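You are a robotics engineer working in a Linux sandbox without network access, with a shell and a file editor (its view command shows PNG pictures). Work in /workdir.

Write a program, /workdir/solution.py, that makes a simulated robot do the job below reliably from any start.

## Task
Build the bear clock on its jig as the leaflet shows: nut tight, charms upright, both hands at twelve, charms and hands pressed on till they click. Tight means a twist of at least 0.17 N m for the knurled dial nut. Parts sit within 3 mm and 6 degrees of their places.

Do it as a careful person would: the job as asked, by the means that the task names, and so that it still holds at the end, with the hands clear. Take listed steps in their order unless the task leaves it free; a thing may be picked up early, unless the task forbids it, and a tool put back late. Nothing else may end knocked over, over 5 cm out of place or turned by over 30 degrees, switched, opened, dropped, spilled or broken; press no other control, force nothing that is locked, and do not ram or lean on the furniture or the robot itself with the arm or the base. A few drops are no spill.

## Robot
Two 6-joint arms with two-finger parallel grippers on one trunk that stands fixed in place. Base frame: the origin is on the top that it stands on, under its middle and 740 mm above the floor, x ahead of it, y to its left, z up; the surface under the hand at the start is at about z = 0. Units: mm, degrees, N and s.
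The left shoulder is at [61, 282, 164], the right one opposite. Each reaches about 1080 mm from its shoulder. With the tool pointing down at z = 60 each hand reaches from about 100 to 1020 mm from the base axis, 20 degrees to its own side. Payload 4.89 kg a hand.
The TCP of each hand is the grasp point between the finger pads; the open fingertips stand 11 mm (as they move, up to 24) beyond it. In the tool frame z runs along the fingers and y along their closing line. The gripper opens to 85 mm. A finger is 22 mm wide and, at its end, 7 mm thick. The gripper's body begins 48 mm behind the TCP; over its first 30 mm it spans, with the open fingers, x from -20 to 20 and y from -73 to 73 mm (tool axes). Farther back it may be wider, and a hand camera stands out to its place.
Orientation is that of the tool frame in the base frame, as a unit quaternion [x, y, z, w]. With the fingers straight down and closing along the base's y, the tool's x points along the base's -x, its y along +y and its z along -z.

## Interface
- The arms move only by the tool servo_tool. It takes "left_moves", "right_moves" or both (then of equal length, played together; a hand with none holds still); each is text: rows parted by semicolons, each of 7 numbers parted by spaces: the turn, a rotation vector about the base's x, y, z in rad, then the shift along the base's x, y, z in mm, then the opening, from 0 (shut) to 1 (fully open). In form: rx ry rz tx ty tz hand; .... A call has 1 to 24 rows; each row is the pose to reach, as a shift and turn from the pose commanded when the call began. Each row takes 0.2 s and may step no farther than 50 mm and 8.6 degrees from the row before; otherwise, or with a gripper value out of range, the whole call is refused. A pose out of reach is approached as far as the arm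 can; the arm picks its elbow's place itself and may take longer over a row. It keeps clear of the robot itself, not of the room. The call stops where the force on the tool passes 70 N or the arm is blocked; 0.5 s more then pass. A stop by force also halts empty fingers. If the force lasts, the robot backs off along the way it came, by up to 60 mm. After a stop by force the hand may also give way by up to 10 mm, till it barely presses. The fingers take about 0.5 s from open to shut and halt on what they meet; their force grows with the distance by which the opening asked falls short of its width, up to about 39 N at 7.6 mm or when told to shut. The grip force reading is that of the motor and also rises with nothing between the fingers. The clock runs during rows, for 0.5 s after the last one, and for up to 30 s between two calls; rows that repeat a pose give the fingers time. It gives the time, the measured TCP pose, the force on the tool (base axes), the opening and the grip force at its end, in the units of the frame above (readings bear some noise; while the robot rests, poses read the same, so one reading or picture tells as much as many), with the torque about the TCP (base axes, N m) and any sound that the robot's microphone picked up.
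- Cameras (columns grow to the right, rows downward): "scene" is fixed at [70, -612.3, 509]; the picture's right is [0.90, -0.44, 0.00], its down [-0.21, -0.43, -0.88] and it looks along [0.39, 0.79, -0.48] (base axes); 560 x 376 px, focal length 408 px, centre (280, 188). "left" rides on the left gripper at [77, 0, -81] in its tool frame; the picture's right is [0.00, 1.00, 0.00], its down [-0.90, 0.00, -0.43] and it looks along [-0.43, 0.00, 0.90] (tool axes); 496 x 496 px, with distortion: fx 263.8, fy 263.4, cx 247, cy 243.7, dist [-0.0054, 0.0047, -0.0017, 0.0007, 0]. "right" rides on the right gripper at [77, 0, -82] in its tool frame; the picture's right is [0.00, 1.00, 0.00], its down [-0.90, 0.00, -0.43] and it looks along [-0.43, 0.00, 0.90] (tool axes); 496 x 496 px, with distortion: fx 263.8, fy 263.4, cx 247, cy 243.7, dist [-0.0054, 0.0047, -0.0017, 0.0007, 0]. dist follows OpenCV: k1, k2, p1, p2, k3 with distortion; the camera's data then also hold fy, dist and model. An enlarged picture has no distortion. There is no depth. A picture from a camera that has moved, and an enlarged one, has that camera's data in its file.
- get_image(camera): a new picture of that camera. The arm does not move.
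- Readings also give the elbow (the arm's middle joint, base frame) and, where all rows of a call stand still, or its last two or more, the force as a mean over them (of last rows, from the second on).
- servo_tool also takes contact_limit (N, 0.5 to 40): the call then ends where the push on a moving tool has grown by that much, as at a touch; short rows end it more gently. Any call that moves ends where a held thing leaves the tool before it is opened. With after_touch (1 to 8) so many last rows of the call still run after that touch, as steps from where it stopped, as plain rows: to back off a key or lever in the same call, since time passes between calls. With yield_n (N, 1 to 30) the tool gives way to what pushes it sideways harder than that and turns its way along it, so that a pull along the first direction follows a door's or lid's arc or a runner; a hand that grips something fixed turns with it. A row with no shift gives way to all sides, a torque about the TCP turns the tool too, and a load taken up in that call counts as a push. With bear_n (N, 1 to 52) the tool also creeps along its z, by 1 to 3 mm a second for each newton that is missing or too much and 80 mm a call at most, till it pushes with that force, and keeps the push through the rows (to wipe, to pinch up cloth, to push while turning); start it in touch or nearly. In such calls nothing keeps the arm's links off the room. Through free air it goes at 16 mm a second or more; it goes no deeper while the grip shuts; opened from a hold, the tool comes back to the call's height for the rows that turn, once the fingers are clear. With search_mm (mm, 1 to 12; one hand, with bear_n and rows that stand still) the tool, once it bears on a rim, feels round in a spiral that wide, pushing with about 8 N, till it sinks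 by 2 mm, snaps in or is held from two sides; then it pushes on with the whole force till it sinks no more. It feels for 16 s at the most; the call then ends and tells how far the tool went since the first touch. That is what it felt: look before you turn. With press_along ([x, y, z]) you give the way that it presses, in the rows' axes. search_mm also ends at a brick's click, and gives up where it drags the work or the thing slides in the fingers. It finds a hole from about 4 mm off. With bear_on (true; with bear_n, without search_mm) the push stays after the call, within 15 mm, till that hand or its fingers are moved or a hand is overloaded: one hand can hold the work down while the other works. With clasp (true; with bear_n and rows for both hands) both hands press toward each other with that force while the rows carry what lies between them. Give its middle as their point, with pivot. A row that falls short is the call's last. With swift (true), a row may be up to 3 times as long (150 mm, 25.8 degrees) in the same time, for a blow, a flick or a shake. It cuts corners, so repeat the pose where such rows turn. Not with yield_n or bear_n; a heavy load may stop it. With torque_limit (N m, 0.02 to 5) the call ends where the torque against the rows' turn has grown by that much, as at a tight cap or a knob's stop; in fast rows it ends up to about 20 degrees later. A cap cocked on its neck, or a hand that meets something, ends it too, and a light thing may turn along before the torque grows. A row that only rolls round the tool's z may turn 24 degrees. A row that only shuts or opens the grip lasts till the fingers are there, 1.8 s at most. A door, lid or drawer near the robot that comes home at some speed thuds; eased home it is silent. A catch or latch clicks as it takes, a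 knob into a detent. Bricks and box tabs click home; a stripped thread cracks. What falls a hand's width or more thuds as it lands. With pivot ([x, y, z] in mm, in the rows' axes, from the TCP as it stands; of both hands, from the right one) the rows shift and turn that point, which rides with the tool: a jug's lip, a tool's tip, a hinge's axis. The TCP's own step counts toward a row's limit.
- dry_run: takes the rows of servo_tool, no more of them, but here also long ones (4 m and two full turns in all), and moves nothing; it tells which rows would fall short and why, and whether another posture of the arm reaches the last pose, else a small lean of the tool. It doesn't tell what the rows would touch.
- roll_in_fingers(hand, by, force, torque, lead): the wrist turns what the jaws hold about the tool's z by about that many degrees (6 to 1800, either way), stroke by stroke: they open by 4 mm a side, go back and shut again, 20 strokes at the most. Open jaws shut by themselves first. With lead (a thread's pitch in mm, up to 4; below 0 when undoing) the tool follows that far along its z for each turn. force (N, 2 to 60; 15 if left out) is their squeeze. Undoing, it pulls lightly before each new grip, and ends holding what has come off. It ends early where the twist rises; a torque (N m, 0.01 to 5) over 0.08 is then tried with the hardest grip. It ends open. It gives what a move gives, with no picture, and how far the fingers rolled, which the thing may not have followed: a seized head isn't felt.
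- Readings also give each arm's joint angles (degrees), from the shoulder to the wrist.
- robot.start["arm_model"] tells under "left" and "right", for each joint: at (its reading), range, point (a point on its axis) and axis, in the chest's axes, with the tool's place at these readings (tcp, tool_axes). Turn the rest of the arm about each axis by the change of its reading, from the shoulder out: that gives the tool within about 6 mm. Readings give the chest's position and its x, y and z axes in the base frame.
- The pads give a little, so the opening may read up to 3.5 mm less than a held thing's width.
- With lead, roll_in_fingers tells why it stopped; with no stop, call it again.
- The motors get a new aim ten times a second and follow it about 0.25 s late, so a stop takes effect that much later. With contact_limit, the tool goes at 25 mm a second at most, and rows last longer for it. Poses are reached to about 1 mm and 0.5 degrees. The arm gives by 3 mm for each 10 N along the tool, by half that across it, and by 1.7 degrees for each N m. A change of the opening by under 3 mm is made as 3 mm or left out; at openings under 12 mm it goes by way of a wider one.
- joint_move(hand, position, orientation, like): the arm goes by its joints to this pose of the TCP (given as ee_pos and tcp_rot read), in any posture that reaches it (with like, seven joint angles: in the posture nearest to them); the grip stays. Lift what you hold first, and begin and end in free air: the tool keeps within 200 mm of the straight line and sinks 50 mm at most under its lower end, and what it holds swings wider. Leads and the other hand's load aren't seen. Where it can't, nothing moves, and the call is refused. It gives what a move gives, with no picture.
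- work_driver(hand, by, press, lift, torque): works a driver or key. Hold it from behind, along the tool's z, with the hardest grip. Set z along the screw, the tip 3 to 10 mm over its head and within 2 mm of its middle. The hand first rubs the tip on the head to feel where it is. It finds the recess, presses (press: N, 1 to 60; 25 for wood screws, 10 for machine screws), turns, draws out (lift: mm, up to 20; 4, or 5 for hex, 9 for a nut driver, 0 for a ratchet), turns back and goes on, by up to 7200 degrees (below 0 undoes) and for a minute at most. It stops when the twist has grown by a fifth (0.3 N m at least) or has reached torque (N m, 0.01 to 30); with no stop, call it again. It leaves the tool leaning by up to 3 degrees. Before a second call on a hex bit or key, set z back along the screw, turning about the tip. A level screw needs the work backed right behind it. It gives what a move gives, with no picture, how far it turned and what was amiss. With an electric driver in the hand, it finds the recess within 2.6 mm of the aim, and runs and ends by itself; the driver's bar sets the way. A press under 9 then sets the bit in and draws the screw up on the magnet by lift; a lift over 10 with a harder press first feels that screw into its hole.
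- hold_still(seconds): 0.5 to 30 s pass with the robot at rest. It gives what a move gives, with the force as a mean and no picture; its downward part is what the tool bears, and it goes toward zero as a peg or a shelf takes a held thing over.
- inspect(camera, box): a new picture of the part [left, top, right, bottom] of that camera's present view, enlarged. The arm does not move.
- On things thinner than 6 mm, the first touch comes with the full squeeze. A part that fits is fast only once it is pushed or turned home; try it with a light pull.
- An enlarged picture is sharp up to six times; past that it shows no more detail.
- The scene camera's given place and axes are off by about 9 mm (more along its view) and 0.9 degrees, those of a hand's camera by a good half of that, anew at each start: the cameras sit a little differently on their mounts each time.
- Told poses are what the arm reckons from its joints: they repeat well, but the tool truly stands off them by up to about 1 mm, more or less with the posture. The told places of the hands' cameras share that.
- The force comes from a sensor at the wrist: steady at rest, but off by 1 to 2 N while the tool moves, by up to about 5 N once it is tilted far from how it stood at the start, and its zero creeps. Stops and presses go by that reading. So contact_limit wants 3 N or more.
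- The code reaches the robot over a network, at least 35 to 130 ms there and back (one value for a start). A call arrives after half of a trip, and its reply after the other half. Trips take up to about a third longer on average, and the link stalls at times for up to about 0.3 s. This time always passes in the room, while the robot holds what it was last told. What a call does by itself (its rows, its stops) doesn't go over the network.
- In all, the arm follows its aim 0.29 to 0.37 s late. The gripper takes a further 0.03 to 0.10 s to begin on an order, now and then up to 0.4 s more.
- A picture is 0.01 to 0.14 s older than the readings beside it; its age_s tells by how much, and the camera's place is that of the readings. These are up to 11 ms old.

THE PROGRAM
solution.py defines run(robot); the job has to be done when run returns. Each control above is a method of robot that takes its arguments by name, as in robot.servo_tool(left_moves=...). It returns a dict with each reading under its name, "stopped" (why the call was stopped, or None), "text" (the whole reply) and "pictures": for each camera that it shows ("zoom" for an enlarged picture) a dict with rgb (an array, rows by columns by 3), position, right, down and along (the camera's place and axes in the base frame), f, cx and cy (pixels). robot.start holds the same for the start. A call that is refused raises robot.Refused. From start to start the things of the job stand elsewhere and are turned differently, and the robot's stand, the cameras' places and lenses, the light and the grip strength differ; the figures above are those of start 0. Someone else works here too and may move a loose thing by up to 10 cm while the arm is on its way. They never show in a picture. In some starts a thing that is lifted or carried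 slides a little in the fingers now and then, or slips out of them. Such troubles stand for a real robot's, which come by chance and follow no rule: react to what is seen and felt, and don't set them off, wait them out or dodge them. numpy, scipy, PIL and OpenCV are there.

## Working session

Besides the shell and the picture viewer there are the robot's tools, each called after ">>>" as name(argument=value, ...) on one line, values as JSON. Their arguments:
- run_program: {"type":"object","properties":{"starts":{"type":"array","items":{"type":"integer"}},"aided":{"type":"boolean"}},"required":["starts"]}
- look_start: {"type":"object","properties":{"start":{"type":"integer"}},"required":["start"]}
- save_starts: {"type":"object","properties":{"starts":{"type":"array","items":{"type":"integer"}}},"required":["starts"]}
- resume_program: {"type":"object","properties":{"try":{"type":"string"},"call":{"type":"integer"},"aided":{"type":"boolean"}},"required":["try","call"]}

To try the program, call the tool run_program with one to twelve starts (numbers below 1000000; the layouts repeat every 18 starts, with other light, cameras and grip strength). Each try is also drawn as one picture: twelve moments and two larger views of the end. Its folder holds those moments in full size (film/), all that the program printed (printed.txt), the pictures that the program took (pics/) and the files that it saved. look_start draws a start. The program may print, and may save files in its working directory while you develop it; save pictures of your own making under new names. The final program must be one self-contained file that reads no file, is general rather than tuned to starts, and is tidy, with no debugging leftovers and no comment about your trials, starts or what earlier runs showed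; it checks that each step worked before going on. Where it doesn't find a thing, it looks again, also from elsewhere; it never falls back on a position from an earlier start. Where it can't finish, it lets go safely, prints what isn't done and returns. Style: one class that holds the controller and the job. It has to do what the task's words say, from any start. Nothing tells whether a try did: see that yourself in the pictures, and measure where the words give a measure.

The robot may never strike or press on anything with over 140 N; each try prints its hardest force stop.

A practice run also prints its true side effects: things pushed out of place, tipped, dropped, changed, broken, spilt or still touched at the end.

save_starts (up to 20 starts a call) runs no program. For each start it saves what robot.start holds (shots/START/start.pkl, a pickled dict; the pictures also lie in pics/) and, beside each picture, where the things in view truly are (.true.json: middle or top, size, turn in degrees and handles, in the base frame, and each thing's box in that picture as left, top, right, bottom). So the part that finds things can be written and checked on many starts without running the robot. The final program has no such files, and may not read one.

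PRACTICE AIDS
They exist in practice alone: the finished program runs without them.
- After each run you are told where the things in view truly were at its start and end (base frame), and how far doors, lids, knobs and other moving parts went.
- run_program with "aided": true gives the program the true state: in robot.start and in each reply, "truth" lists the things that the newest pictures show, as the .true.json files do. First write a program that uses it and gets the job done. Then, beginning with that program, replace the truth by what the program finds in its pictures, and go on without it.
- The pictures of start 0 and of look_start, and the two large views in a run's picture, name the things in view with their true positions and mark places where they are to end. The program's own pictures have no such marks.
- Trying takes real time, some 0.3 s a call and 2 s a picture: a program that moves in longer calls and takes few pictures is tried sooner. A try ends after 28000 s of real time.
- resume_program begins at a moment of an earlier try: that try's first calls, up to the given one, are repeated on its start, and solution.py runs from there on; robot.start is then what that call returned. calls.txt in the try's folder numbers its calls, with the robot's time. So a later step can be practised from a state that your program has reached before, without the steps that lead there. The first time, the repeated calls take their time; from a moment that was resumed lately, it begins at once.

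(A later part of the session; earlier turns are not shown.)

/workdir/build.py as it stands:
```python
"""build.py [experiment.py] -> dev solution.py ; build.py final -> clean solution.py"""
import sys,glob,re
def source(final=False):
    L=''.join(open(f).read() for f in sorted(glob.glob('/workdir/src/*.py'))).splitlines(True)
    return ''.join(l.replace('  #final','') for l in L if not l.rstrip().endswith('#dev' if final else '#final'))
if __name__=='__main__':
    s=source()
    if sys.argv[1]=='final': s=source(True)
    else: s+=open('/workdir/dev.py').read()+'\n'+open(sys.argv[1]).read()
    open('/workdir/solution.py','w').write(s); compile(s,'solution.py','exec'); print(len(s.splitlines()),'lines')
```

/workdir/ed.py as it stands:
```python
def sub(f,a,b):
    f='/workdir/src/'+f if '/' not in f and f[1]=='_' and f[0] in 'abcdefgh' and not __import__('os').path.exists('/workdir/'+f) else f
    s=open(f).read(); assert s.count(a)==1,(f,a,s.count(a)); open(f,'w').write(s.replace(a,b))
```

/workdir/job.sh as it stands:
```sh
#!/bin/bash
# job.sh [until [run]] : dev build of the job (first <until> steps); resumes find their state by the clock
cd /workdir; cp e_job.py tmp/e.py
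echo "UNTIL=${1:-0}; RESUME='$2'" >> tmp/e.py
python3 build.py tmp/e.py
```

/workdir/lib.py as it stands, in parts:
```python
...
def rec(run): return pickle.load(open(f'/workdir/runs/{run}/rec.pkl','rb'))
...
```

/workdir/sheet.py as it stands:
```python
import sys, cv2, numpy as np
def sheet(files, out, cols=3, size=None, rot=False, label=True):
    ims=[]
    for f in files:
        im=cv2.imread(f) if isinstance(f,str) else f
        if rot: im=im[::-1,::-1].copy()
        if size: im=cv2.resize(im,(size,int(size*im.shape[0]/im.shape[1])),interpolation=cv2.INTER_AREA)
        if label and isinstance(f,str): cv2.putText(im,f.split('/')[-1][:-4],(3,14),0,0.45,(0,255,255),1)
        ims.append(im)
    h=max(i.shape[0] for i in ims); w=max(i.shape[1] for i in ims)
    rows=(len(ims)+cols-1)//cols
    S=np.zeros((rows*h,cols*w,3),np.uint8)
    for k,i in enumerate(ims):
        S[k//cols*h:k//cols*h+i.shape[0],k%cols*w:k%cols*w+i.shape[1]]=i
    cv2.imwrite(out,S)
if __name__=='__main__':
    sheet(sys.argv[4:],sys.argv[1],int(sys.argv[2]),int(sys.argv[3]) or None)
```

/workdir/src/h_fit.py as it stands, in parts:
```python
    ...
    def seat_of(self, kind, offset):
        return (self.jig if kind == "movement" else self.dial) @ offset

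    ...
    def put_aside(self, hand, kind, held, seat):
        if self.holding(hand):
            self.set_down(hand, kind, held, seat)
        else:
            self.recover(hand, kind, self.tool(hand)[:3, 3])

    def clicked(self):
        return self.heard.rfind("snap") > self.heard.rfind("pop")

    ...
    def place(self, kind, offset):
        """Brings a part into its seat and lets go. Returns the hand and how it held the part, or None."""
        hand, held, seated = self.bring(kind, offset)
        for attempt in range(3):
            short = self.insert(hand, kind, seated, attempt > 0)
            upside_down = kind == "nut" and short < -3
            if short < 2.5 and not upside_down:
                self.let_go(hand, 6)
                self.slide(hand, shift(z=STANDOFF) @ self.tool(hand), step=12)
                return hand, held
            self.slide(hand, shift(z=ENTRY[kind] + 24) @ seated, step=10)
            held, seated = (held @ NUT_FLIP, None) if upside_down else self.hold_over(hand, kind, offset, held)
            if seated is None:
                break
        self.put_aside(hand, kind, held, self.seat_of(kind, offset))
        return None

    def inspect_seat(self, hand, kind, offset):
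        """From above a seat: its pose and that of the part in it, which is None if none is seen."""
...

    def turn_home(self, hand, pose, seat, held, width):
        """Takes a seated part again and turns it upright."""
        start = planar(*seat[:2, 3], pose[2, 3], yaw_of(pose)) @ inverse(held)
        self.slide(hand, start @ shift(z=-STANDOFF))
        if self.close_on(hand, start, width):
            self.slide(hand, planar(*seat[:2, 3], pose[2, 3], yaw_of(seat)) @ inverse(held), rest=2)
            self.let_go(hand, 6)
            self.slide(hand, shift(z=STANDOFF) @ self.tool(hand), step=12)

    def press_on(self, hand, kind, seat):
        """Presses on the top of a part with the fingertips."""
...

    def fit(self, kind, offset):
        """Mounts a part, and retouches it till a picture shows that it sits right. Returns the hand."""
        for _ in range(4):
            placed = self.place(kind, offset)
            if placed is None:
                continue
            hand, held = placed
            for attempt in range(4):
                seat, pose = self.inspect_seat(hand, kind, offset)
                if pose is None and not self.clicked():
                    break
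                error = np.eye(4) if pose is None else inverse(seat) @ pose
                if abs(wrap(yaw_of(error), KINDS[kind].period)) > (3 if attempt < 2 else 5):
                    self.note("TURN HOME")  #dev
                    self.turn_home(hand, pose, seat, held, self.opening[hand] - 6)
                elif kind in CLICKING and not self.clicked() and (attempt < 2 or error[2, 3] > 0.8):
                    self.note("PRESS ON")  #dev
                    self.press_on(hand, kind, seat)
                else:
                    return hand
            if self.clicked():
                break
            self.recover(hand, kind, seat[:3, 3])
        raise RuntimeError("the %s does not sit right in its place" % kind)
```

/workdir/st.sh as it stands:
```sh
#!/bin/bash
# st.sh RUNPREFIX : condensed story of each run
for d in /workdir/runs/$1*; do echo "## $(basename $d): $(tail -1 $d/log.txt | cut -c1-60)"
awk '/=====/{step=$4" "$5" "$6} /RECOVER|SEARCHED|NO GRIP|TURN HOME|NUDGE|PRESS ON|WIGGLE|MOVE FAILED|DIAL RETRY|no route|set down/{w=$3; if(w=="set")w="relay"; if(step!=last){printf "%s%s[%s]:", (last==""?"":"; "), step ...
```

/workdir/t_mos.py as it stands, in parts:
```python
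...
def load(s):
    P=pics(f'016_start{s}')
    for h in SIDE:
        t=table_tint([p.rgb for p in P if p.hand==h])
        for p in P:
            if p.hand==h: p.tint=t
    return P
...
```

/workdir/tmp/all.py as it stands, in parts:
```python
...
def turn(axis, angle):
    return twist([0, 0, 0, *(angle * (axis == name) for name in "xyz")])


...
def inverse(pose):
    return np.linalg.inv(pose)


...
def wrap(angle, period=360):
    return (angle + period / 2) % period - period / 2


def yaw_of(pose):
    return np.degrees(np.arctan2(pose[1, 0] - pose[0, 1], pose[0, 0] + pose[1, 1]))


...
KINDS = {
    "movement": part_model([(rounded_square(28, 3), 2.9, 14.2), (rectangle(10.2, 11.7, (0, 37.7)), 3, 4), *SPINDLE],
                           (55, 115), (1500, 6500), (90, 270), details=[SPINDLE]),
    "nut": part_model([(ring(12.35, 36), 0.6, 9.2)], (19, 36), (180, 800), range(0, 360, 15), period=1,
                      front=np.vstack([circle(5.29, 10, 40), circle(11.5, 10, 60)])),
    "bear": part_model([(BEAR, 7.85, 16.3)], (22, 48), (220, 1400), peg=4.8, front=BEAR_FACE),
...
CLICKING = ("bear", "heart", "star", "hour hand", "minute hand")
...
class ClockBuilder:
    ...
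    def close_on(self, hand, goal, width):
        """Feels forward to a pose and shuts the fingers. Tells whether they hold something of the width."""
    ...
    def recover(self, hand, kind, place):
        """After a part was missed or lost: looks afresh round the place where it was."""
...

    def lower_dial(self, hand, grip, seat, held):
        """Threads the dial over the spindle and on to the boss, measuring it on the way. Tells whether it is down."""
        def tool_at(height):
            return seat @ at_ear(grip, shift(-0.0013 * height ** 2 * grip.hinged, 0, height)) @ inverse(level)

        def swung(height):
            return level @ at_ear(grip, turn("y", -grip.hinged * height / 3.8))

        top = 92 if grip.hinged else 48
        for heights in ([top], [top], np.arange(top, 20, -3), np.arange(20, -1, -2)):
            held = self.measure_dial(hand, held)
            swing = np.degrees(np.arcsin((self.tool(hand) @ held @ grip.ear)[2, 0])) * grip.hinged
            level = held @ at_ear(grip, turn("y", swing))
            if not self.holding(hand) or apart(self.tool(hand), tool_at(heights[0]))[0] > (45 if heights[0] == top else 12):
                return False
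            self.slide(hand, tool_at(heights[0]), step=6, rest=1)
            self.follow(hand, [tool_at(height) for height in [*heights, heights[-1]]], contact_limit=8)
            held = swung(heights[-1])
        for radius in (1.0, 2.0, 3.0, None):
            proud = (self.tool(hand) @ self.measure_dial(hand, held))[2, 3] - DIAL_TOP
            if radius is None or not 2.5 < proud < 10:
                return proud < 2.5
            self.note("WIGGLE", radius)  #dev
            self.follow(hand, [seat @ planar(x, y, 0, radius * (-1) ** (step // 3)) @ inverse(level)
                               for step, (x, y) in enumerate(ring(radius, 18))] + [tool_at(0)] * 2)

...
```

```bash
cd /workdir && cat > t_heard.py <<'E'
from lib import *
for d in sorted(glob.glob('runs/'+sys.argv[1]+'*/rec.pkl')):
    R=pickle.load(open(d,'rb')); ev=[(i+1+R['first'],rep['heard']) for i,(n,k,rep) in enumerate(R['calls']) if isinstance(rep,dict) and rep.get('heard')]
    txt=' '.join(str(h) for _,h in ev)
    print(d.split('/')[1],'snap',txt.count('snap'),'pop',txt.count('pop'),[(c,h) for c,h in ev if h!='snap'][:12])
E
python3 t_heard.py 024; python3 t_heard.py 029 | cut -c1-400
```

```text
024_start0 snap 14 pop 0 []
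024_start1 snap 14 pop 0 []
024_start12 snap 0 pop 0 []
024_start17 snap 7 pop 0 []
024_start3 snap 14 pop 0 []
024_start5 snap 9 pop 0 []
024_start6 snap 0 pop 0 []
024_start7 snap 3 pop 0 []
029_start6 snap 15 pop 14 [(188, 'pop'), (198, 'pop'), (208, 'pop'), (218, 'pop'), (275, 'pop'), (285, 'pop'), (295, 'pop'), (342, 'pop'), (352, 'pop'), (362, 'pop'), (372, 'pop'), (421, 'pop')]
```

```bash
cd /workdir && python3 - <<'E'
from ed import sub
S='/workdir/src/'
s=open(S+'h_fit.py').read()
a=s.index('    def fit(self')
s=s[:a]+'''    def retouch(self, hand, kind, offset, held):
        """Turns and presses a seated part till a picture shows that it sits right. Tells whether it does."""
        before, overshoot, presses = 0.0, 0.0, 0
        for attempt in range(9):
            seat, pose = self.inspect_seat(hand, kind, offset)
            if pose is None and not self.clicked():
                return False
            error = np.eye(4) if pose is None else inverse(seat) @ pose
            wrong = wrap(yaw_of(error), KINDS[kind].period)
            if abs(wrong) > (3.5 if attempt < 4 else 5):
                self.note("TURN HOME")  #dev
                before, overshoot = wrong, overshoot + 3 if abs(wrong - before) < 2 else 1.0
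                self.turn_home(hand, pose, seat @ turn("z", -np.sign(wrong) * overshoot), held)
            elif kind in CLICKING and not self.clicked() and (presses < 2 or error[2, 3] > 0.8):
                self.note("PRESS ON")  #dev
                presses += 1
                self.press_on(hand, kind, seat)
            else:
                return True
        return False

    def fit(self, kind, offset):
        """Mounts a part and returns the hand that did."""
        for _ in range(5):
            hand, held = self.place(kind, offset)
            if held is not None:
                if self.retouch(hand, kind, offset, held):
                    return hand
                if self.clicked():
                    break
                self.recover(hand, kind, self.seat_of(kind, offset)[:3, 3])
        raise RuntimeError("the %s does not sit right in its place" % kind)
'''
open(S+'h_fit.py','w').write(s)
sub(S+'h_fit.py','''Returns the hand and how it held the part, or None."""''','''Returns the hand and how it held the part, None if it did not go in."""''')
sub(S+'h_fit.py','''        self.put_aside(hand, kind, held, self.seat_of(kind, offset))
        return None
''','''        self.put_aside(hand, kind, held, self.seat_of(kind, offset))
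        return hand, None
''')
sub(S+'h_fit.py','seat, held, width):','seat, held):')
sub(S+'h_fit.py','self.close_on(hand, start, width)','self.close_on(hand, start, self.opening[hand] - 6)')
E
./job.sh; python3 -c "import lib"
```

```text
1950 lines
```

>>> run_program(starts=[56,58,61,62,63,64,65,67,68,69,70,71])

```text
start 56: the program ran to its end; ended at 1260 s after 741 calls; force stops 0; side effects: none; picture: runs/030_start56/film.png
truly, at the start (base frame, mm): clock movement middle [440.0, 178.0, 27.0], turned 161.0 degrees; bear dial middle [340.0, 636.0, 65.0], turned -106.0 degrees; knurled dial nut middle [529.0, 44.0, 5.0], turned -115.0 degrees; pegged bear middle [284.0, 206.0, 10.0], turned -86.0 degrees; pegged bear middle [230.0, 113.0, 16.0], turned -85.0 degrees; pegged bear middle [230.0, 57.0, 16.0], turned -97.0 degrees; pegged bear middle [251.0, -76.0, 9.0], turned 1.0 degrees; pegged heart middle [262.0, 513.0, 9.0], turned 84.0 degrees; pegged heart middle [452.0, 283.0, 9.0], turned -77.0 degrees; pegged heart middle [541.0, -42.0, 9.0], turned 8.0 degrees; pegged heart middle [526.0, 97.0, 9.0], turned -2.0 degrees; pegged star middle [177.0, 254.0, 9.0], turned -95.0 degrees; pegged star middle [120.0, 118.0, 9.0], turned 90.0 degrees; pegged star middle [459.0, 91.0, 9.0], turned -9.0 degrees; pegged star middle [563.0, 158.0, 9.0], turned 2.0 degrees; hour hand middle [463.0, 29.0, 5.0], turned -69.0 degrees
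truly, at the end (base frame, mm): clock movement middle [316.0, 360.0, 73.0], turned -89.0 degrees; bear dial middle [308.0, 360.0, 67.0], turned -88.0 degrees; knurled dial nut middle [305.0, 360.0, 76.0], turned 137.0 degrees; pegged bear middle [392.0, 363.0, 73.0], turned -89.0 degrees; pegged bear middle [220.0, 357.0, 73.0], turned -89.0 degrees; pegged bear middle [303.0, 446.0, 73.0], turned -88.0 degrees; pegged bear middle [309.0, 274.0, 73.0], turned -88.0 degrees; pegged heart middle [380.0, 319.0, 73.0], turned -90.0 degrees; pegged heart middle [264.0, 284.0, 73.0], turned -87.0 degrees; pegged heart middle [345.0, 436.0, 73.0], turned -88.0 degrees; pegged heart middle [228.0, 400.0, 73.0], turned -88.0 degrees; pegged star middle [349.0, 286.0, 73.0], turned 128.0 degrees; pegged star middle [232.0, 316.0, 73.0], turned -16.0 degrees; pegged star middle [261.0, 433.0, 73.0], turned -87.0 degrees; pegged star middle [380.0, 405.0, 73.0], turned -89.0 degrees; hour hand middle [326.0, 360.0, 87.0], turned -89.0 degrees
The clock is built.
done 17 clock 1260.3
cpu 53 s

start 58: the program ran to its end; ended at 1484 s after 807 calls; force stops 0; side effects: none; picture: runs/030_start58/film.png
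truly, at the start (base frame, mm): clock movement middle [537.0, 124.0, 27.0], turned 107.0 degrees; bear dial middle [232.0, 639.0, 65.0], turned -90.0 degrees; knurled dial nut middle [424.0, 83.0, 5.0], turned 0.0 degrees; pegged bear middle [76.0, 179.0, 9.0], turned -16.0 degrees; pegged bear middle [133.0, 198.0, 9.0], turned -60.0 degrees; pegged bear middle [230.0, 57.0, 16.0], turned -97.0 degrees; pegged bear middle [108.0, 11.0, 9.0], turned -104.0 degrees; pegged heart middle [65.0, 70.0, 9.0], turned 157.0 degrees; pegged heart middle [316.0, 211.0, 9.0], turned -4.0 degrees; pegged heart middle [125.0, 84.0, 9.0], turned 138.0 degrees; pegged heart middle [234.0, -86.0, 9.0], turned 43.0 degrees; pegged star middle [454.0, 162.0, 9.0], turned -88.0 degrees; pegged star middle [495.0, 247.0, 9.0], turned 132.0 degrees; pegged star middle [175.0, 343.0, 8.0], turned 45.0 degrees; pegged star middle [261.0, 208.0, 10.0], turned -147.0 degrees; hour hand middle [441.0, 41.0, 5.0], turned -80.0 degrees
truly, at the end (base frame, mm): clock movement middle [316.0, 360.0, 73.0], turned -89.0 degrees; bear dial middle [308.0, 360.0, 67.0], turned -87.0 degrees; knurled dial nut middle [305.0, 360.0, 76.0], turned -110.0 degrees; pegged bear middle [311.0, 274.0, 73.0], turned -85.0 degrees; pegged bear middle [392.0, 365.0, 73.0], turned -86.0 degrees; pegged bear middle [301.0, 446.0, 73.0], turned -86.0 degrees; pegged bear middle [221.0, 355.0, 73.0], turned -85.0 degrees; pegged heart middle [343.0, 437.0, 73.0], turned -86.0 degrees; pegged heart middle [381.0, 321.0, 73.0], turned -85.0 degrees; pegged heart middle [266.0, 283.0, 73.0], turned -86.0 degrees; pegged heart middle [227.0, 398.0, 73.0], turned -87.0 degrees; pegged star middle [497.0, 99.0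, 9.0], turned -75.0 degrees; pegged star middle [495.0, 247.0, 9.0], turned 132.0 degrees; pegged star middle [175.0, 343.0, 8.0], turned 45.0 degrees; pegged star middle [351.0, 287.0, 73.0], turned 129.0 degrees; hour hand middle [441.0, 41.0, 5.0], turned -80.0 degrees
Stopped, as the star cannot be brought to its place. Not done: star at 5, star at 8, star at 11, hour hand, minute hand.
done 12 clock 1484.0
cpu 123 s

start 61: the program ran to its end; ended at 1826 s after 991 calls; force stops 0; side effects: none; picture: runs/030_start61/film.png
truly, at the start (base frame, mm): bear dial middle [149.0, 1027.0, 65.0], turned -65.0 degrees; knurled dial nut middle [411.0, 532.0, 5.0], turned 64.0 degrees; pegged bear middle [83.0, 670.0, 9.0], turned -35.0 degrees; pegged bear middle [180.0, 463.0, 16.0], turned -85.0 degrees; pegged bear middle [180.0, 407.0, 16.0], turned -97.0 degrees; pegged heart middle [117.0, 521.0, 9.0], turned 63.0 degrees; pegged heart middle [487.0, 475.0, 9.0], turned -86.0 degrees; pegged heart middle [30.0, 538.0, 9.0], turned -114.0 degrees; pegged star middle [459.0, 426.0, 8.0], turned -27.0 degrees; pegged star middle [351.0, 545.0, 9.0], turned -159.0 degrees; pegged star middle [438.0, 679.0, 9.0], turned 80.0 degrees; pegged star middle [433.0, 622.0, 9.0], turned -102.0 degrees; hour hand middle [470.0, 417.0, 5.0], turned -48.0 degrees; minute hand middle [499.0, 330.0, 6.0], turned 132.0 degrees; leaflet middle [649.0, -160.0, 133.0], turned -90.0 degrees; wooden block middle [150.0, 1028.0, 30.0], turned -65.0 degrees
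truly, at the end (base frame, mm): bear dial middle [258.0, 710.0, 67.0], turned -89.0 degrees; knurled dial nut middle [255.0, 710.0, 76.0], turned -51.0 degrees; pegged bear middle [342.0, 711.0, 73.0], turned -89.0 degrees; pegged bear middle [255.0, 796.0, 73.0], turned -88.0 degrees; pegged bear middle [258.0, 624.0, 73.0], turned -88.0 degrees; pegged bear middle [170.0, 708.0, 73.0], turned -88.0 degrees; pegged heart middle [117.0, 521.0, 9.0], turned 63.0 degrees; pegged heart middle [179.0, 752.0, 73.0], turned -87.0 degrees; pegged heart middle [213.0, 635.0, 73.0], turned -89.0 degrees; pegged heart middle [330.0, 668.0, 73.0], turned -90.0 degrees; pegged star middle [459.0, 426.0, 8.0], turned -27.0 degrees; pegged star middle [351.0, 545.0, 9.0], turned -159.0 degrees; pegged star middle [438.0, 679.0, 9.0], turned 80.0 degrees; pegged star middle [433.0, 622.0, 9.0], turned -102.0 degrees; hour hand middle [470.0, 417.0, 5.0], turned -48.0 degrees; minute hand middle [499.0, 330.0, 6.0], turned 132.0 degrees
Stopped, as the heart cannot be brought to its place. Not done: heart at 10, star at 2, star at 5, star at 8, star at 11, hour hand, minute hand.
done 10 clock 1825.8
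cpu 116 s

start 62: the program ran to its end; ended at 301 s after 168 calls; force stops 0; side effects: none; picture: runs/030_start62/film.png
truly, at the start (base frame, mm): clock movement middle [450.0, 169.0, 27.0], turned -87.0 degrees; bear dial middle [277.0, 615.0, 46.0], turned -83.0 degrees; knurled dial nut middle [476.0, 82.0, 5.0], turned -106.0 degrees; pegged bear middle [170.0, 197.0, 9.0], turned -14.0 degrees; pegged bear middle [113.0, 176.0, 9.0], turned 142.0 degrees; pegged bear middle [153.0, -24.0, 9.0], turned -13.0 degrees; pegged heart middle [302.0, 237.0, 8.0], turned 37.0 degrees; pegged heart middle [435.0, 329.0, 9.0], turned 2.0 degrees; pegged heart middle [86.0, -42.0, 9.0], turned -85.0 degrees; pegged heart middle [421.0, 78.0, 9.0], turned -19.0 degrees; pegged star middle [540.0, 139.0, 9.0], turned 94.0 degrees; pegged star middle [537.0, 33.0, 9.0], turned 122.0 degrees; pegged star middle [500.0, 312.0, 9.0], turned -151.0 degrees; pegged star middle [359.0, 217.0, 9.0], turned 47.0 degrees; hour hand middle [451.0, 23.0, 5.0], turned -79.0 degrees; minute hand middle [392.0, -71.0, 6.0], turned -66.0 degrees
truly, at the end (base frame, mm): clock movement middle [316.0, 360.0, 73.0], turned -90.0 degrees; bear dial middle [191.0, 255.0, 44.0], turned -103.0 degrees; knurled dial nut middle [476.0, 82.0, 5.0], turned -106.0 degrees; pegged bear middle [135.0, 135.0, 9.0], turned 91.0 degrees; pegged bear middle [103.0, 176.0, 9.0], turned 136.0 degrees; pegged bear middle [97.0, 103.0, 9.0], turned 42.0 degrees; pegged bear middle [153.0, -24.0, 9.0], turned -13.0 degrees; pegged heart middle [302.0, 237.0, 8.0], turned 37.0 degrees; pegged heart middle [435.0, 329.0, 9.0], turned 2.0 degrees; pegged heart middle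 [86.0, -42.0, 9.0], turned -85.0 degrees; pegged heart middle [421.0, 78.0, 9.0], turned -19.0 degrees; pegged star middle [540.0, 139.0, 9.0], turned 94.0 degrees; pegged star middle [537.0, 33.0, 9.0], turned 122.0 degrees; pegged star middle [500.0, 312.0, 9.0], turned -151.0 degrees; pegged star middle [359.0, 217.0, 9.0], turned 47.0 degrees; hour hand middle [451.0, 23.0, 5.0], turned -79.0 degrees
Stopped, as the dial is nowhere to be seen. Not done: dial, nut, bear at 12, bear at 3, bear at 6, bear at 9, heart at 1, heart at 4, heart at 7, heart at 10, star at 2, star at 5, star at 8, star at 11, hour hand, minute hand.
done 1 clock 301.1
cpu 32 s

start 63: the program ran to its end; ended at 1263 s after 750 calls; force stops 0; side effects: none; picture: runs/030_start63/film.png
truly, at the start (base frame, mm): clock movement middle [508.0, 372.0, 27.0], turned -9.0 degrees; bear dial middle [245.0, 607.0, 65.0], turned -78.0 degrees; knurled dial nut middle [409.0, 151.0, 5.0], turned 164.0 degrees; pegged bear middle [230.0, 169.0, 16.0], turned -90.0 degrees; pegged bear middle [97.0, 165.0, 9.0], turned 77.0 degrees; pegged bear middle [147.0, 101.0, 9.0], turned 3.0 degrees; pegged bear middle [89.0, -8.0, 9.0], turned -20.0 degrees; pegged heart middle [601.0, 102.0, 9.0], turned 177.0 degrees; pegged heart middle [273.0, -99.0, 9.0], turned 83.0 degrees; pegged heart middle [509.0, 244.0, 9.0], turned -32.0 degrees; pegged heart middle [512.0, 164.0, 9.0], turned -174.0 degrees; pegged star middle [132.0, -103.0, 9.0], turned -58.0 degrees; pegged star middle [454.0, 282.0, 9.0], turned 132.0 degrees; pegged star middle [506.0, 76.0, 9.0], turned -147.0 degrees; pegged star middle [151.0, 195.0, 9.0], turned -120.0 degrees; hour hand middle [432.0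, 93.0, 5.0], turned 57.0 degrees
truly, at the end (base frame, mm): clock movement middle [316.0, 360.0, 73.0], turned -89.0 degrees; bear dial middle [308.0, 360.0, 67.0], turned -88.0 degrees; knurled dial nut middle [305.0, 360.0, 76.0], turned 53.0 degrees; pegged bear middle [309.0, 274.0, 73.0], turned -88.0 degrees; pegged bear middle [392.0, 363.0, 73.0], turned -88.0 degrees; pegged bear middle [220.0, 357.0, 73.0], turned -88.0 degrees; pegged bear middle [303.0, 446.0, 73.0], turned -89.0 degrees; pegged heart middle [228.0, 400.0, 73.0], turned -89.0 degrees; pegged heart middle [344.0, 436.0, 73.0], turned -90.0 degrees; pegged heart middle [380.0, 319.0, 73.0], turned -88.0 degrees; pegged heart middle [264.0, 284.0, 73.0], turned -88.0 degrees; pegged star middle [378.0, 404.0, 73.0], turned -160.0 degrees; pegged star middle [351.0, 288.0, 73.0], turned -16.0 degrees; pegged star middle [258.0, 433.0, 73.0], turned 56.0 degrees; pegged star middle [230.0, 313.0, 73.0], turned 128.0 degrees; hour hand middle [326.0, 360.0, 87.0], turned -88.0 degrees
The clock is built.
done 17 clock 1262.6
cpu 55 s

start 64: the program ran to its end; ended at 1151 s after 695 calls; force stops 0; side effects: none; picture: runs/030_start64/film.png
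truly, at the start (base frame, mm): clock movement middle [557.0, 54.0, 27.0], turned -30.0 degrees; bear dial middle [350.0, 692.0, 65.0], turned -119.0 degrees; knurled dial nut middle [424.0, 152.0, 5.0], turned -75.0 degrees; pegged bear middle [258.0, 215.0, 9.0], turned 94.0 degrees; pegged bear middle [49.0, 177.0, 9.0], turned -154.0 degrees; pegged bear middle [230.0, 57.0, 16.0], turned -97.0 degrees; pegged bear middle [207.0, -95.0, 9.0], turned 156.0 degrees; pegged heart middle [425.0, 350.0, 9.0], turned -161.0 degrees; pegged heart middle [204.0, 231.0, 9.0], turned -52.0 degrees; pegged heart middle [359.0, 226.0, 9.0], turned 138.0 degrees; pegged heart middle [154.0, 213.0, 9.0], turned -174.0 degrees; pegged star middle [490.0, 289.0, 9.0], turned 161.0 degrees; pegged star middle [154.0, 90.0, 9.0], turned 12.0 degrees; pegged star middle [491.0, 219.0, 9.0], turned 148.0 degrees; pegged star middle [475.0, 110.0, 9.0], turned 33.0 degrees; hour hand middle [440.0, 18.0, 5.0], turned 68.0 degrees
truly, at the end (base frame, mm): bear dial middle [308.0, 360.0, 67.0], turned -88.0 degrees; knurled dial nut middle [305.0, 360.0, 76.0], turned 180.0 degrees; pegged bear middle [392.0, 363.0, 73.0], turned -87.0 degrees; pegged bear middle [220.0, 356.0, 73.0], turned -88.0 degrees; pegged bear middle [310.0, 274.0, 73.0], turned -88.0 degrees; pegged bear middle [303.0, 446.0, 73.0], turned -89.0 degrees; pegged heart middle [380.0, 320.0, 73.0], turned -88.0 degrees; pegged heart middle [264.0, 284.0, 73.0], turned -88.0 degrees; pegged heart middle [228.0, 400.0, 73.0], turned -87.0 degrees; pegged heart middle [344.0, 436.0, 73.0], turned -90.0 degrees; pegged star middle [350.0, 288.0, 73.0], turned 56.0 degrees; pegged star middle [379.0, 406.0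, 73.0], turned -89.0 degrees; pegged star middle [231.0, 315.0, 73.0], turned 58.0 degrees; pegged star middle [261.0, 432.0, 73.0], turned -87.0 degrees; hour hand middle [326.0, 361.0, 87.0], turned -88.0 degrees; minute hand middle [336.0, 361.0, 99.0], turned -88.0 degrees
The clock is built.
done 17 clock 1151.0
cpu 49 s

start 65: the program ran to its end; ended at 1203 s after 719 calls; force stops 0; side effects: none; picture: runs/030_start65/film.png
truly, at the start (base frame, mm): clock movement middle [517.0, 313.0, 27.0], turned -115.0 degrees; bear dial middle [391.0, 641.0, 65.0], turned -101.0 degrees; knurled dial nut middle [477.0, 93.0, 5.0], turned 119.0 degrees; pegged bear middle [310.0, 233.0, 10.0], turned -32.0 degrees; pegged bear middle [228.0, 171.0, 16.0], turned 35.0 degrees; pegged heart middle [474.0, 143.0, 9.0], turned -100.0 degrees; pegged heart middle [83.0, 212.0, 9.0], turned -51.0 degrees; pegged heart middle [527.0, 45.0, 9.0], turned -1.0 degrees; pegged heart middle [285.0, 114.0, 16.0], turned 163.0 degrees; pegged star middle [433.0, 342.0, 9.0], turned 38.0 degrees; pegged star middle [418.0, 172.0, 9.0], turned 128.0 degrees; pegged star middle [174.0, -95.0, 9.0], turned 93.0 degrees; pegged star middle [405.0, 97.0, 9.0], turned 107.0 degrees; hour hand middle [462.0, 17.0, 5.0], turned -78.0 degrees; minute hand middle [341.0, -115.0, 6.0], turned -43.0 degrees; wooden block middle [393.0, 640.0, 30.0], turned -101.0 degrees
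truly, at the end (base frame, mm): clock movement middle [316.0, 359.0, 73.0], turned -90.0 degrees; bear dial middle [308.0, 359.0, 67.0], turned -90.0 degrees; knurled dial nut middle [305.0, 359.0, 76.0], turned 15.0 degrees; pegged bear middle [307.0, 273.0, 73.0], turned -91.0 degrees; pegged bear middle [393.0, 359.0, 73.0], turned -89.0 degrees; pegged bear middle [306.0, 445.0, 73.0], turned -90.0 degrees; pegged heart middle [262.0, 284.0, 73.0], turned -89.0 degrees; pegged heart middle [230.0, 402.0, 73.0], turned -90.0 degrees; pegged heart middle [347.0, 434.0, 73.0], turned -90.0 degrees; pegged heart middle [379.0, 316.0, 73.0], turned -90.0 degrees; pegged star middle [350.0, 285.0, 73.0], turned -91.0 degrees; pegged star middle [232.0, 317.0, 73.0], turned -18.0 degrees; pegged star middle [380.0, 404.0, 73.0], turned -18.0 degrees; hour hand middle [326.0, 360.0, 87.0], turned -90.0 degrees; minute hand middle [335.0, 367.0, 99.0], turned -76.0 degrees
The clock is built.
done 17 clock 1202.9
cpu 49 s

start 67: the program ran to its end; ended at 1325 s after 736 calls; force stops 1, the hardest at 70 N; side effects: none; picture: runs/030_start67/film.png
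truly, at the start (base frame, mm): clock movement middle [494.0, 425.0, 27.0], turned 66.0 degrees; bear dial middle [304.0, 652.0, 65.0], turned -109.0 degrees; knurled dial nut middle [405.0, 101.0, 5.0], turned -127.0 degrees; pegged bear middle [133.0, 276.0, 9.0], turned -157.0 degrees; pegged bear middle [76.0, 221.0, 9.0], turned 55.0 degrees; pegged bear middle [192.0, 37.0, 10.0], turned 114.0 degrees; pegged bear middle [276.0, -92.0, 9.0], turned -156.0 degrees; pegged heart middle [124.0, 4.0, 9.0], turned 149.0 degrees; pegged heart middle [179.0, 283.0, 9.0], turned 24.0 degrees; pegged heart middle [527.0, 176.0, 9.0], turned 48.0 degrees; pegged heart middle [363.0, 210.0, 8.0], turned 93.0 degrees; pegged star middle [151.0, 199.0, 9.0], turned -163.0 degrees; pegged star middle [499.0, 95.0, 9.0], turned 72.0 degrees; pegged star middle [419.0, 240.0, 9.0], turned -158.0 degrees; pegged star middle [438.0, 186.0, 9.0], turned -171.0 degrees; hour hand middle [427.0, -8.0, 5.0], turned -115.0 degrees
truly, at the end (base frame, mm): clock movement middle [305.0, 371.0, 73.0], turned 1.0 degrees; bear dial middle [308.0, 361.0, 67.0], turned -88.0 degrees; knurled dial nut middle [305.0, 360.0, 76.0], turned 124.0 degrees; pegged bear middle [392.0, 363.0, 73.0], turned -88.0 degrees; pegged bear middle [308.0, 275.0, 73.0], turned -88.0 degrees; pegged bear middle [220.0, 358.0, 73.0], turned -88.0 degrees; pegged bear middle [304.0, 446.0, 73.0], turned -88.0 degrees; pegged heart middle [345.0, 436.0, 73.0], turned -86.0 degrees; pegged heart middle [263.0, 285.0, 73.0], turned -89.0 degrees; pegged heart middle [228.0, 401.0, 73.0], turned -89.0 degrees; pegged heart middle [380.0, 319.0, 73.0], turned -86.0 degrees; pegged star middle [258.0, 435.0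, 73.0], turned 56.0 degrees; pegged star middle [378.0, 407.0, 73.0], turned -17.0 degrees; pegged star middle [348.0, 288.0, 73.0], turned 55.0 degrees; pegged star middle [230.0, 316.0, 73.0], turned 55.0 degrees; hour hand middle [326.0, 361.0, 87.0], turned -88.0 degrees
The clock is built.
done 17 clock 1324.5
cpu 50 s

start 68: the program ran to its end; ended at 1251 s after 722 calls; force stops 0; side effects: none; picture: runs/030_start68/film.png
truly, at the start (base frame, mm): clock movement middle [568.0, -173.0, 27.0], turned -172.0 degrees; bear dial middle [268.0, 540.0, 65.0], turned -114.0 degrees; knurled dial nut middle [537.0, 56.0, 5.0], turned -95.0 degrees; pegged bear middle [80.0, 185.0, 9.0], turned 124.0 degrees; pegged bear middle [139.0, 133.0, 9.0], turned 100.0 degrees; pegged bear middle [230.0, -43.0, 16.0], turned -97.0 degrees; pegged bear middle [147.0, -119.0, 9.0], turned -114.0 degrees; pegged heart middle [253.0, 139.0, 9.0], turned 106.0 degrees; pegged heart middle [373.0, -191.0, 9.0], turned -60.0 degrees; pegged heart middle [179.0, -204.0, 9.0], turned 51.0 degrees; pegged heart middle [466.0, 88.0, 9.0], turned -178.0 degrees; pegged star middle [272.0, -139.0, 9.0], turned -109.0 degrees; pegged star middle [482.0, 220.0, 9.0], turned 55.0 degrees; pegged star middle [413.0, 81.0, 9.0], turned 70.0 degrees; pegged star middle [131.0, -8.0, 9.0], turned 93.0 degrees; hour hand middle [554.0, -48.0, 5.0], turned -91.0 degrees
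truly, at the end (base frame, mm): bear dial middle [308.0, 261.0, 67.0], turned -89.0 degrees; knurled dial nut middle [305.0, 260.0, 76.0], turned 160.0 degrees; pegged bear middle [308.0, 175.0, 73.0], turned -89.0 degrees; pegged bear middle [392.0, 262.0, 73.0], turned -89.0 degrees; pegged bear middle [305.0, 347.0, 73.0], turned -89.0 degrees; pegged bear middle [220.0, 259.0, 73.0], turned -89.0 degrees; pegged heart middle [379.0, 219.0, 73.0], turned -89.0 degrees; pegged heart middle [229.0, 302.0, 73.0], turned -89.0 degrees; pegged heart middle [346.0, 336.0, 73.0], turned -86.0 degrees; pegged heart middle [262.0, 185.0, 73.0], turned -89.0 degrees; pegged star middle [377.0, 304.0, 73.0], turned 127.0 degrees; pegged star middle [351.0, 187.0, 73.0], turned -88.0 degrees; pegged star middle [232.0, 218.0, 73.0], turned -17.0 degrees; pegged star middle [261.0, 336.0, 73.0], turned -18.0 degrees; hour hand middle [326.0, 261.0, 87.0], turned -89.0 degrees; minute hand middle [335.0, 261.0, 99.0], turned -89.0 degrees
The clock is built.
done 17 clock 1251.0
cpu 51 s

start 69: the program ran to its end; ended at 1604 s after 872 calls; force stops 0; side effects: none; picture: runs/030_start69/film.png
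truly, at the start (base frame, mm): clock movement middle [453.0, 411.0, 27.0], turned -16.0 degrees; bear dial middle [212.0, 562.0, 65.0], turned -107.0 degrees; knurled dial nut middle [416.0, 151.0, 5.0], turned -62.0 degrees; pegged bear middle [78.0, 211.0, 9.0], turned -81.0 degrees; pegged bear middle [180.0, 63.0, 16.0], turned -85.0 degrees; pegged bear middle [180.0, 7.0, 16.0], turned -97.0 degrees; pegged bear middle [163.0, -124.0, 9.0], turned 24.0 degrees; pegged heart middle [91.0, 46.0, 9.0], turned 179.0 degrees; pegged heart middle [237.0, 177.0, 9.0], turned 58.0 degrees; pegged heart middle [423.0, 286.0, 9.0], turned -23.0 degrees; pegged heart middle [25.0, 208.0, 9.0], turned 91.0 degrees; pegged star middle [309.0, -139.0, 9.0], turned -12.0 degrees; pegged star middle [380.0, 85.0, 9.0], turned -83.0 degrees; pegged star middle [536.0, 103.0, 9.0], turned 105.0 degrees; pegged star middle [434.0, 97.0, 9.0], turned -85.0 degrees; hour hand middle [483.0, 6.0, 5.0], turned -82.0 degrees
truly, at the end (base frame, mm): clock movement middle [266.0, 310.0, 73.0], turned -91.0 degrees; bear dial middle [258.0, 310.0, 67.0], turned -90.0 degrees; knurled dial nut middle [255.0, 310.0, 76.0], turned -177.0 degrees; pegged bear middle [342.0, 310.0, 73.0], turned -89.0 degrees; pegged bear middle [257.0, 224.0, 73.0], turned -90.0 degrees; pegged bear middle [170.0, 310.0, 73.0], turned -90.0 degrees; pegged bear middle [256.0, 396.0, 73.0], turned -89.0 degrees; pegged heart middle [297.0, 385.0, 73.0], turned -91.0 degrees; pegged heart middle [329.0, 267.0, 73.0], turned -89.0 degrees; pegged heart middle [212.0, 236.0, 73.0], turned -91.0 degrees; pegged heart middle [180.0, 353.0, 73.0], turned -88.0 degrees; pegged star middle [330.0, 352.0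, 73.0], turned -162.0 degrees; pegged star middle [297.0, 235.0, 73.0], turned 126.0 degrees; pegged star middle [212.0, 386.0, 73.0], turned -17.0 degrees; pegged star middle [179.0, 266.0, 73.0], turned 127.0 degrees; hour hand middle [276.0, 311.0, 87.0], turned -87.0 degrees
Stopped, as the minute hand cannot be brought to its place. Not done: minute hand.
done 16 clock 1603.6
cpu 65 s

start 70: the program ran to its end; ended at 1268 s after 740 calls; force stops 0; side effects: none; picture: runs/030_start70/film.png
truly, at the start (base frame, mm): clock movement middle [434.0, 63.0, 27.0], turned 160.0 degrees; bear dial middle [405.0, 558.0, 65.0], turned -84.0 degrees; knurled dial nut middle [568.0, 72.0, 5.0], turned -51.0 degrees; pegged bear middle [230.0, 69.0, 16.0], turned -90.0 degrees; pegged bear middle [230.0, 13.0, 16.0], turned -85.0 degrees; pegged bear middle [230.0, -43.0, 16.0], turned -97.0 degrees; pegged bear middle [347.0, -206.0, 9.0], turned 75.0 degrees; pegged heart middle [242.0, -192.0, 9.0], turned 158.0 degrees; pegged heart middle [336.0, 129.0, 9.0], turned -171.0 degrees; pegged heart middle [496.0, 180.0, 9.0], turned -116.0 degrees; pegged heart middle [266.0, 135.0, 9.0], turned -150.0 degrees; pegged star middle [470.0, -186.0, 9.0], turned 36.0 degrees; pegged star middle [524.0, 301.0, 9.0], turned -86.0 degrees; pegged star middle [511.0, 31.0, 9.0], turned -112.0 degrees; pegged star middle [185.0, 132.0, 9.0], turned -102.0 degrees; hour hand middle [580.0, 9.0, 5.0], turned -64.0 degrees
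truly, at the end (base frame, mm): clock movement middle [316.0, 260.0, 73.0], turned -90.0 degrees; bear dial middle [308.0, 260.0, 67.0], turned -88.0 degrees; knurled dial nut middle [305.0, 260.0, 76.0], turned -164.0 degrees; pegged bear middle [220.0, 257.0, 73.0], turned -88.0 degrees; pegged bear middle [303.0, 346.0, 73.0], turned -88.0 degrees; pegged bear middle [392.0, 263.0, 73.0], turned -88.0 degrees; pegged bear middle [309.0, 175.0, 73.0], turned -88.0 degrees; pegged heart middle [344.0, 336.0, 73.0], turned -88.0 degrees; pegged heart middle [263.0, 184.0, 73.0], turned -88.0 degrees; pegged heart middle [228.0, 301.0, 73.0], turned -87.0 degrees; pegged heart middle [380.0, 220.0, 73.0], turned -87.0 degrees; pegged star middle [379.0, 306.0, 73.0], turned -88.0 degrees; pegged star middle [230.0, 214.0, 73.0], turned 128.0 degrees; pegged star middle [258.0, 332.0, 73.0], turned 127.0 degrees; pegged star middle [349.0, 186.0, 73.0], turned 127.0 degrees; hour hand middle [326.0, 261.0, 87.0], turned -89.0 degrees
The clock is built.
done 17 clock 1268.4
cpu 52 s

start 71: the program ran to its end; ended at 1379 s after 686 calls; force stops 0; side effects: none; picture: runs/030_start71/film.png
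truly, at the start (base frame, mm): clock movement middle [480.0, 359.0, 27.0], turned -103.0 degrees; bear dial middle [306.0, 594.0, 65.0], turned -124.0 degrees; knurled dial nut middle [521.0, 132.0, 5.0], turned -49.0 degrees; pegged bear middle [340.0, 228.0, 9.0], turned 57.0 degrees; pegged bear middle [230.0, 113.0, 16.0], turned -85.0 degrees; pegged bear middle [102.0, 213.0, 9.0], turned -107.0 degrees; pegged bear middle [230.0, 1.0, 16.0], turned -84.0 degrees; pegged heart middle [554.0, -19.0, 9.0], turned -100.0 degrees; pegged heart middle [284.0, 113.0, 16.0], turned -84.0 degrees; pegged heart middle [185.0, 334.0, 10.0], turned 36.0 degrees; pegged heart middle [261.0, 204.0, 10.0], turned 75.0 degrees; pegged star middle [273.0, -84.0, 9.0], turned -63.0 degrees; pegged star middle [431.0, 257.0, 12.0], turned -25.0 degrees; pegged star middle [514.0, 46.0, 9.0], turned -9.0 degrees; pegged star middle [115.0, 138.0, 9.0], turned -145.0 degrees; hour hand middle [436.0, 127.0, 5.0], turned -116.0 degrees
truly, at the end (base frame, mm): clock movement middle [316.0, 361.0, 73.0], turned -90.0 degrees; bear dial middle [308.0, 361.0, 67.0], turned -89.0 degrees; knurled dial nut middle [305.0, 361.0, 76.0], turned -153.0 degrees; pegged bear middle [392.0, 362.0, 73.0], turned -89.0 degrees; pegged bear middle [305.0, 447.0, 73.0], turned -89.0 degrees; pegged bear middle [308.0, 275.0, 73.0], turned -89.0 degrees; pegged bear middle [220.0, 359.0, 73.0], turned -89.0 degrees; pegged heart middle [554.0, -19.0, 9.0], turned -100.0 degrees; pegged heart middle [284.0, 113.0, 16.0], turned -84.0 degrees; pegged heart middle [185.0, 334.0, 10.0], turned 36.0 degrees; pegged heart middle [380.0, 319.0, 73.0], turned -90.0 degrees; pegged star middle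 [273.0, -84.0, 9.0], turned -63.0 degrees; pegged star middle [431.0, 257.0, 12.0], turned -25.0 degrees; pegged star middle [514.0, 46.0, 9.0], turned -9.0 degrees; pegged star middle [115.0, 138.0, 9.0], turned -145.0 degrees; hour hand middle [436.0, 127.0, 5.0], turned -116.0 degrees
Stopped, as the heart cannot be brought to its place. Not done: heart at 4, heart at 7, heart at 10, star at 2, star at 5, star at 8, star at 11, hour hand, minute hand.
done 8 clock 1378.5
cpu 137 s
```

```bash
cd /workdir; ./st.sh 030 | cut -c1-600; python3 t_heard.py 030 | cut -c1-200
```

```text
## 030_start56:  739 1253.1 seated minute hand 0.86 (-0.0 -0.1 0.0 yaw 0.2 t
bear at 12[212]: relay; heart at 1[394]: relay relay; star at 2[561]: relay
## 030_start58:  799 1468.5 RECOVER star [179.66 341.23   1.46] None
bear at 6[266]: relay; heart at 1[363]: relay relay; heart at 10[493]: relay; star at 2[546]: RECOVER relay; star at 5[614]: RECOVER RECOVER RECOVER RECOVER RECOVER RECOVER RECOVER RECOVER RECOVER RECOVER RECOVER RECOVER
## 030_start61:  984 1812.5 RECOVER heart [115.57 522.37   0.  ] None
bear at 3[244]: MOVE RECOVER RECOVER relay; bear at 6[342]: MOVE RECOVER MOVE RECOVER relay; bear at 9[465]: MOVE RECOVER MOVE RECOVER MOVE RECOVER MOVE RECOVER relay; heart at 1[636]: RECOVER relay relay; heart at 7[761]: relay; heart at 10[808]: RECOVER RECOVER RECOVER RECOVER RECOVER RECOVER RECOVER RECOVER RECOVER RECOVER RECOVER RECOVER
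## 030_start62:  167  290.9 dial [0.0, 0.0, 0.0] (0.0 0.0 0.0 yaw 0.0 tilt 0
movement  [90]: SEARCHED
## 030_start63:  748 1254.9 seated minute hand 0.75 (0.1 0.0 -0.0 yaw -0.0 t
bear at 9[346]: relay; heart at 7[464]: relay; star at 5[602]: SEARCHED; star at 8[644]: SEARCHED
## 030_start64:  693 1143.8 seated minute hand 0.88 (-0.2 0.0 -0.5 yaw -0.2 
movement  [90]: SEARCHED; bear at 6[304]: relay; heart at 4[423]: relay
## 030_start65:  717 1194.7 seated minute hand 0.79 (-0.2 -0.1 -0.3 yaw -3.1
movement  [90]: SEARCHED; minute hand [664]: RECOVER SEARCHED PRESS
## 030_start67:  734 1317.0 seated minute hand 0.86 (0.1 -0.1 0.2 yaw 0.0 ti
bear at 6[287]: relay; heart at 1[373]: relay MOVE TURN TURN TURN PRESS; heart at 4[463]: relay; hour hand [700]: SEARCHED
## 030_start68:  720 1244.4 seated minute hand 0.81 (0.2 0.0 -0.5 yaw -0.3 t
movement  [87]: SEARCHED; heart at 7[472]: SEARCHED PRESS
## 030_start69:  864 1586.7 RECOVER minute hand [447.55  96.99   8.39] None
movement  [95]: SEARCHED SEARCHED; heart at 10[441]: relay; star at 11[594]: PRESS; hour hand [603]: MOVE; minute hand [647]: MOVE RECOVER NO NUDGE RECOVER NO NUDGE RECOVER NO NUDGE RECOVER NO NUDGE RECOVER NO NUDGE RECOVER NO NUDGE RECOVER NO NUDGE RECOVER NO NUDGE RECOVER NO NUDGE RECOVER NO NUDGE RECOVER NO NUDGE RECOVER
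## 030_start70:  739 1263.6 seated minute hand 0.89 (0.1 0.1 -0.0 yaw -0.2 t
bear at 3[258]: SEARCHED; heart at 1[384]: relay; star at 2[525]: relay
## 030_start71:  679 1365.9 RECOVER heart [188.93 335.01   2.22] None
movement  [91]: SEARCHED; heart at 1[394]: relay; heart at 4[434]: NO NUDGE RECOVER NO NUDGE RECOVER RECOVER NO NUDGE RECOVER NO NUDGE RECOVER NO NUDGE RECOVER NO NUDGE RECOVER NO NUDGE RECOVER NO NUDGE RECOVER NO NUDGE RECOVER NO NUDGE RECOVER NO NUDGE RECOVER
030_start56 snap 14 pop 0 []
030_start58 snap 9 pop 0 []
030_start61 snap 7 pop 0 []
030_start62 snap 0 pop 0 []
030_start63 snap 14 pop 0 []
030_start64 snap 14 pop 0 []
030_start65 snap 14 pop 0 []
030_start67 snap 15 pop 1 [(429, 'pop')]
030_start68 snap 14 pop 0 []
030_start69 snap 14 pop 1 [(590, 'pop'), (647, 'thud')]
030_start70 snap 14 pop 0 []
030_start71 snap 5 pop 0 []
```

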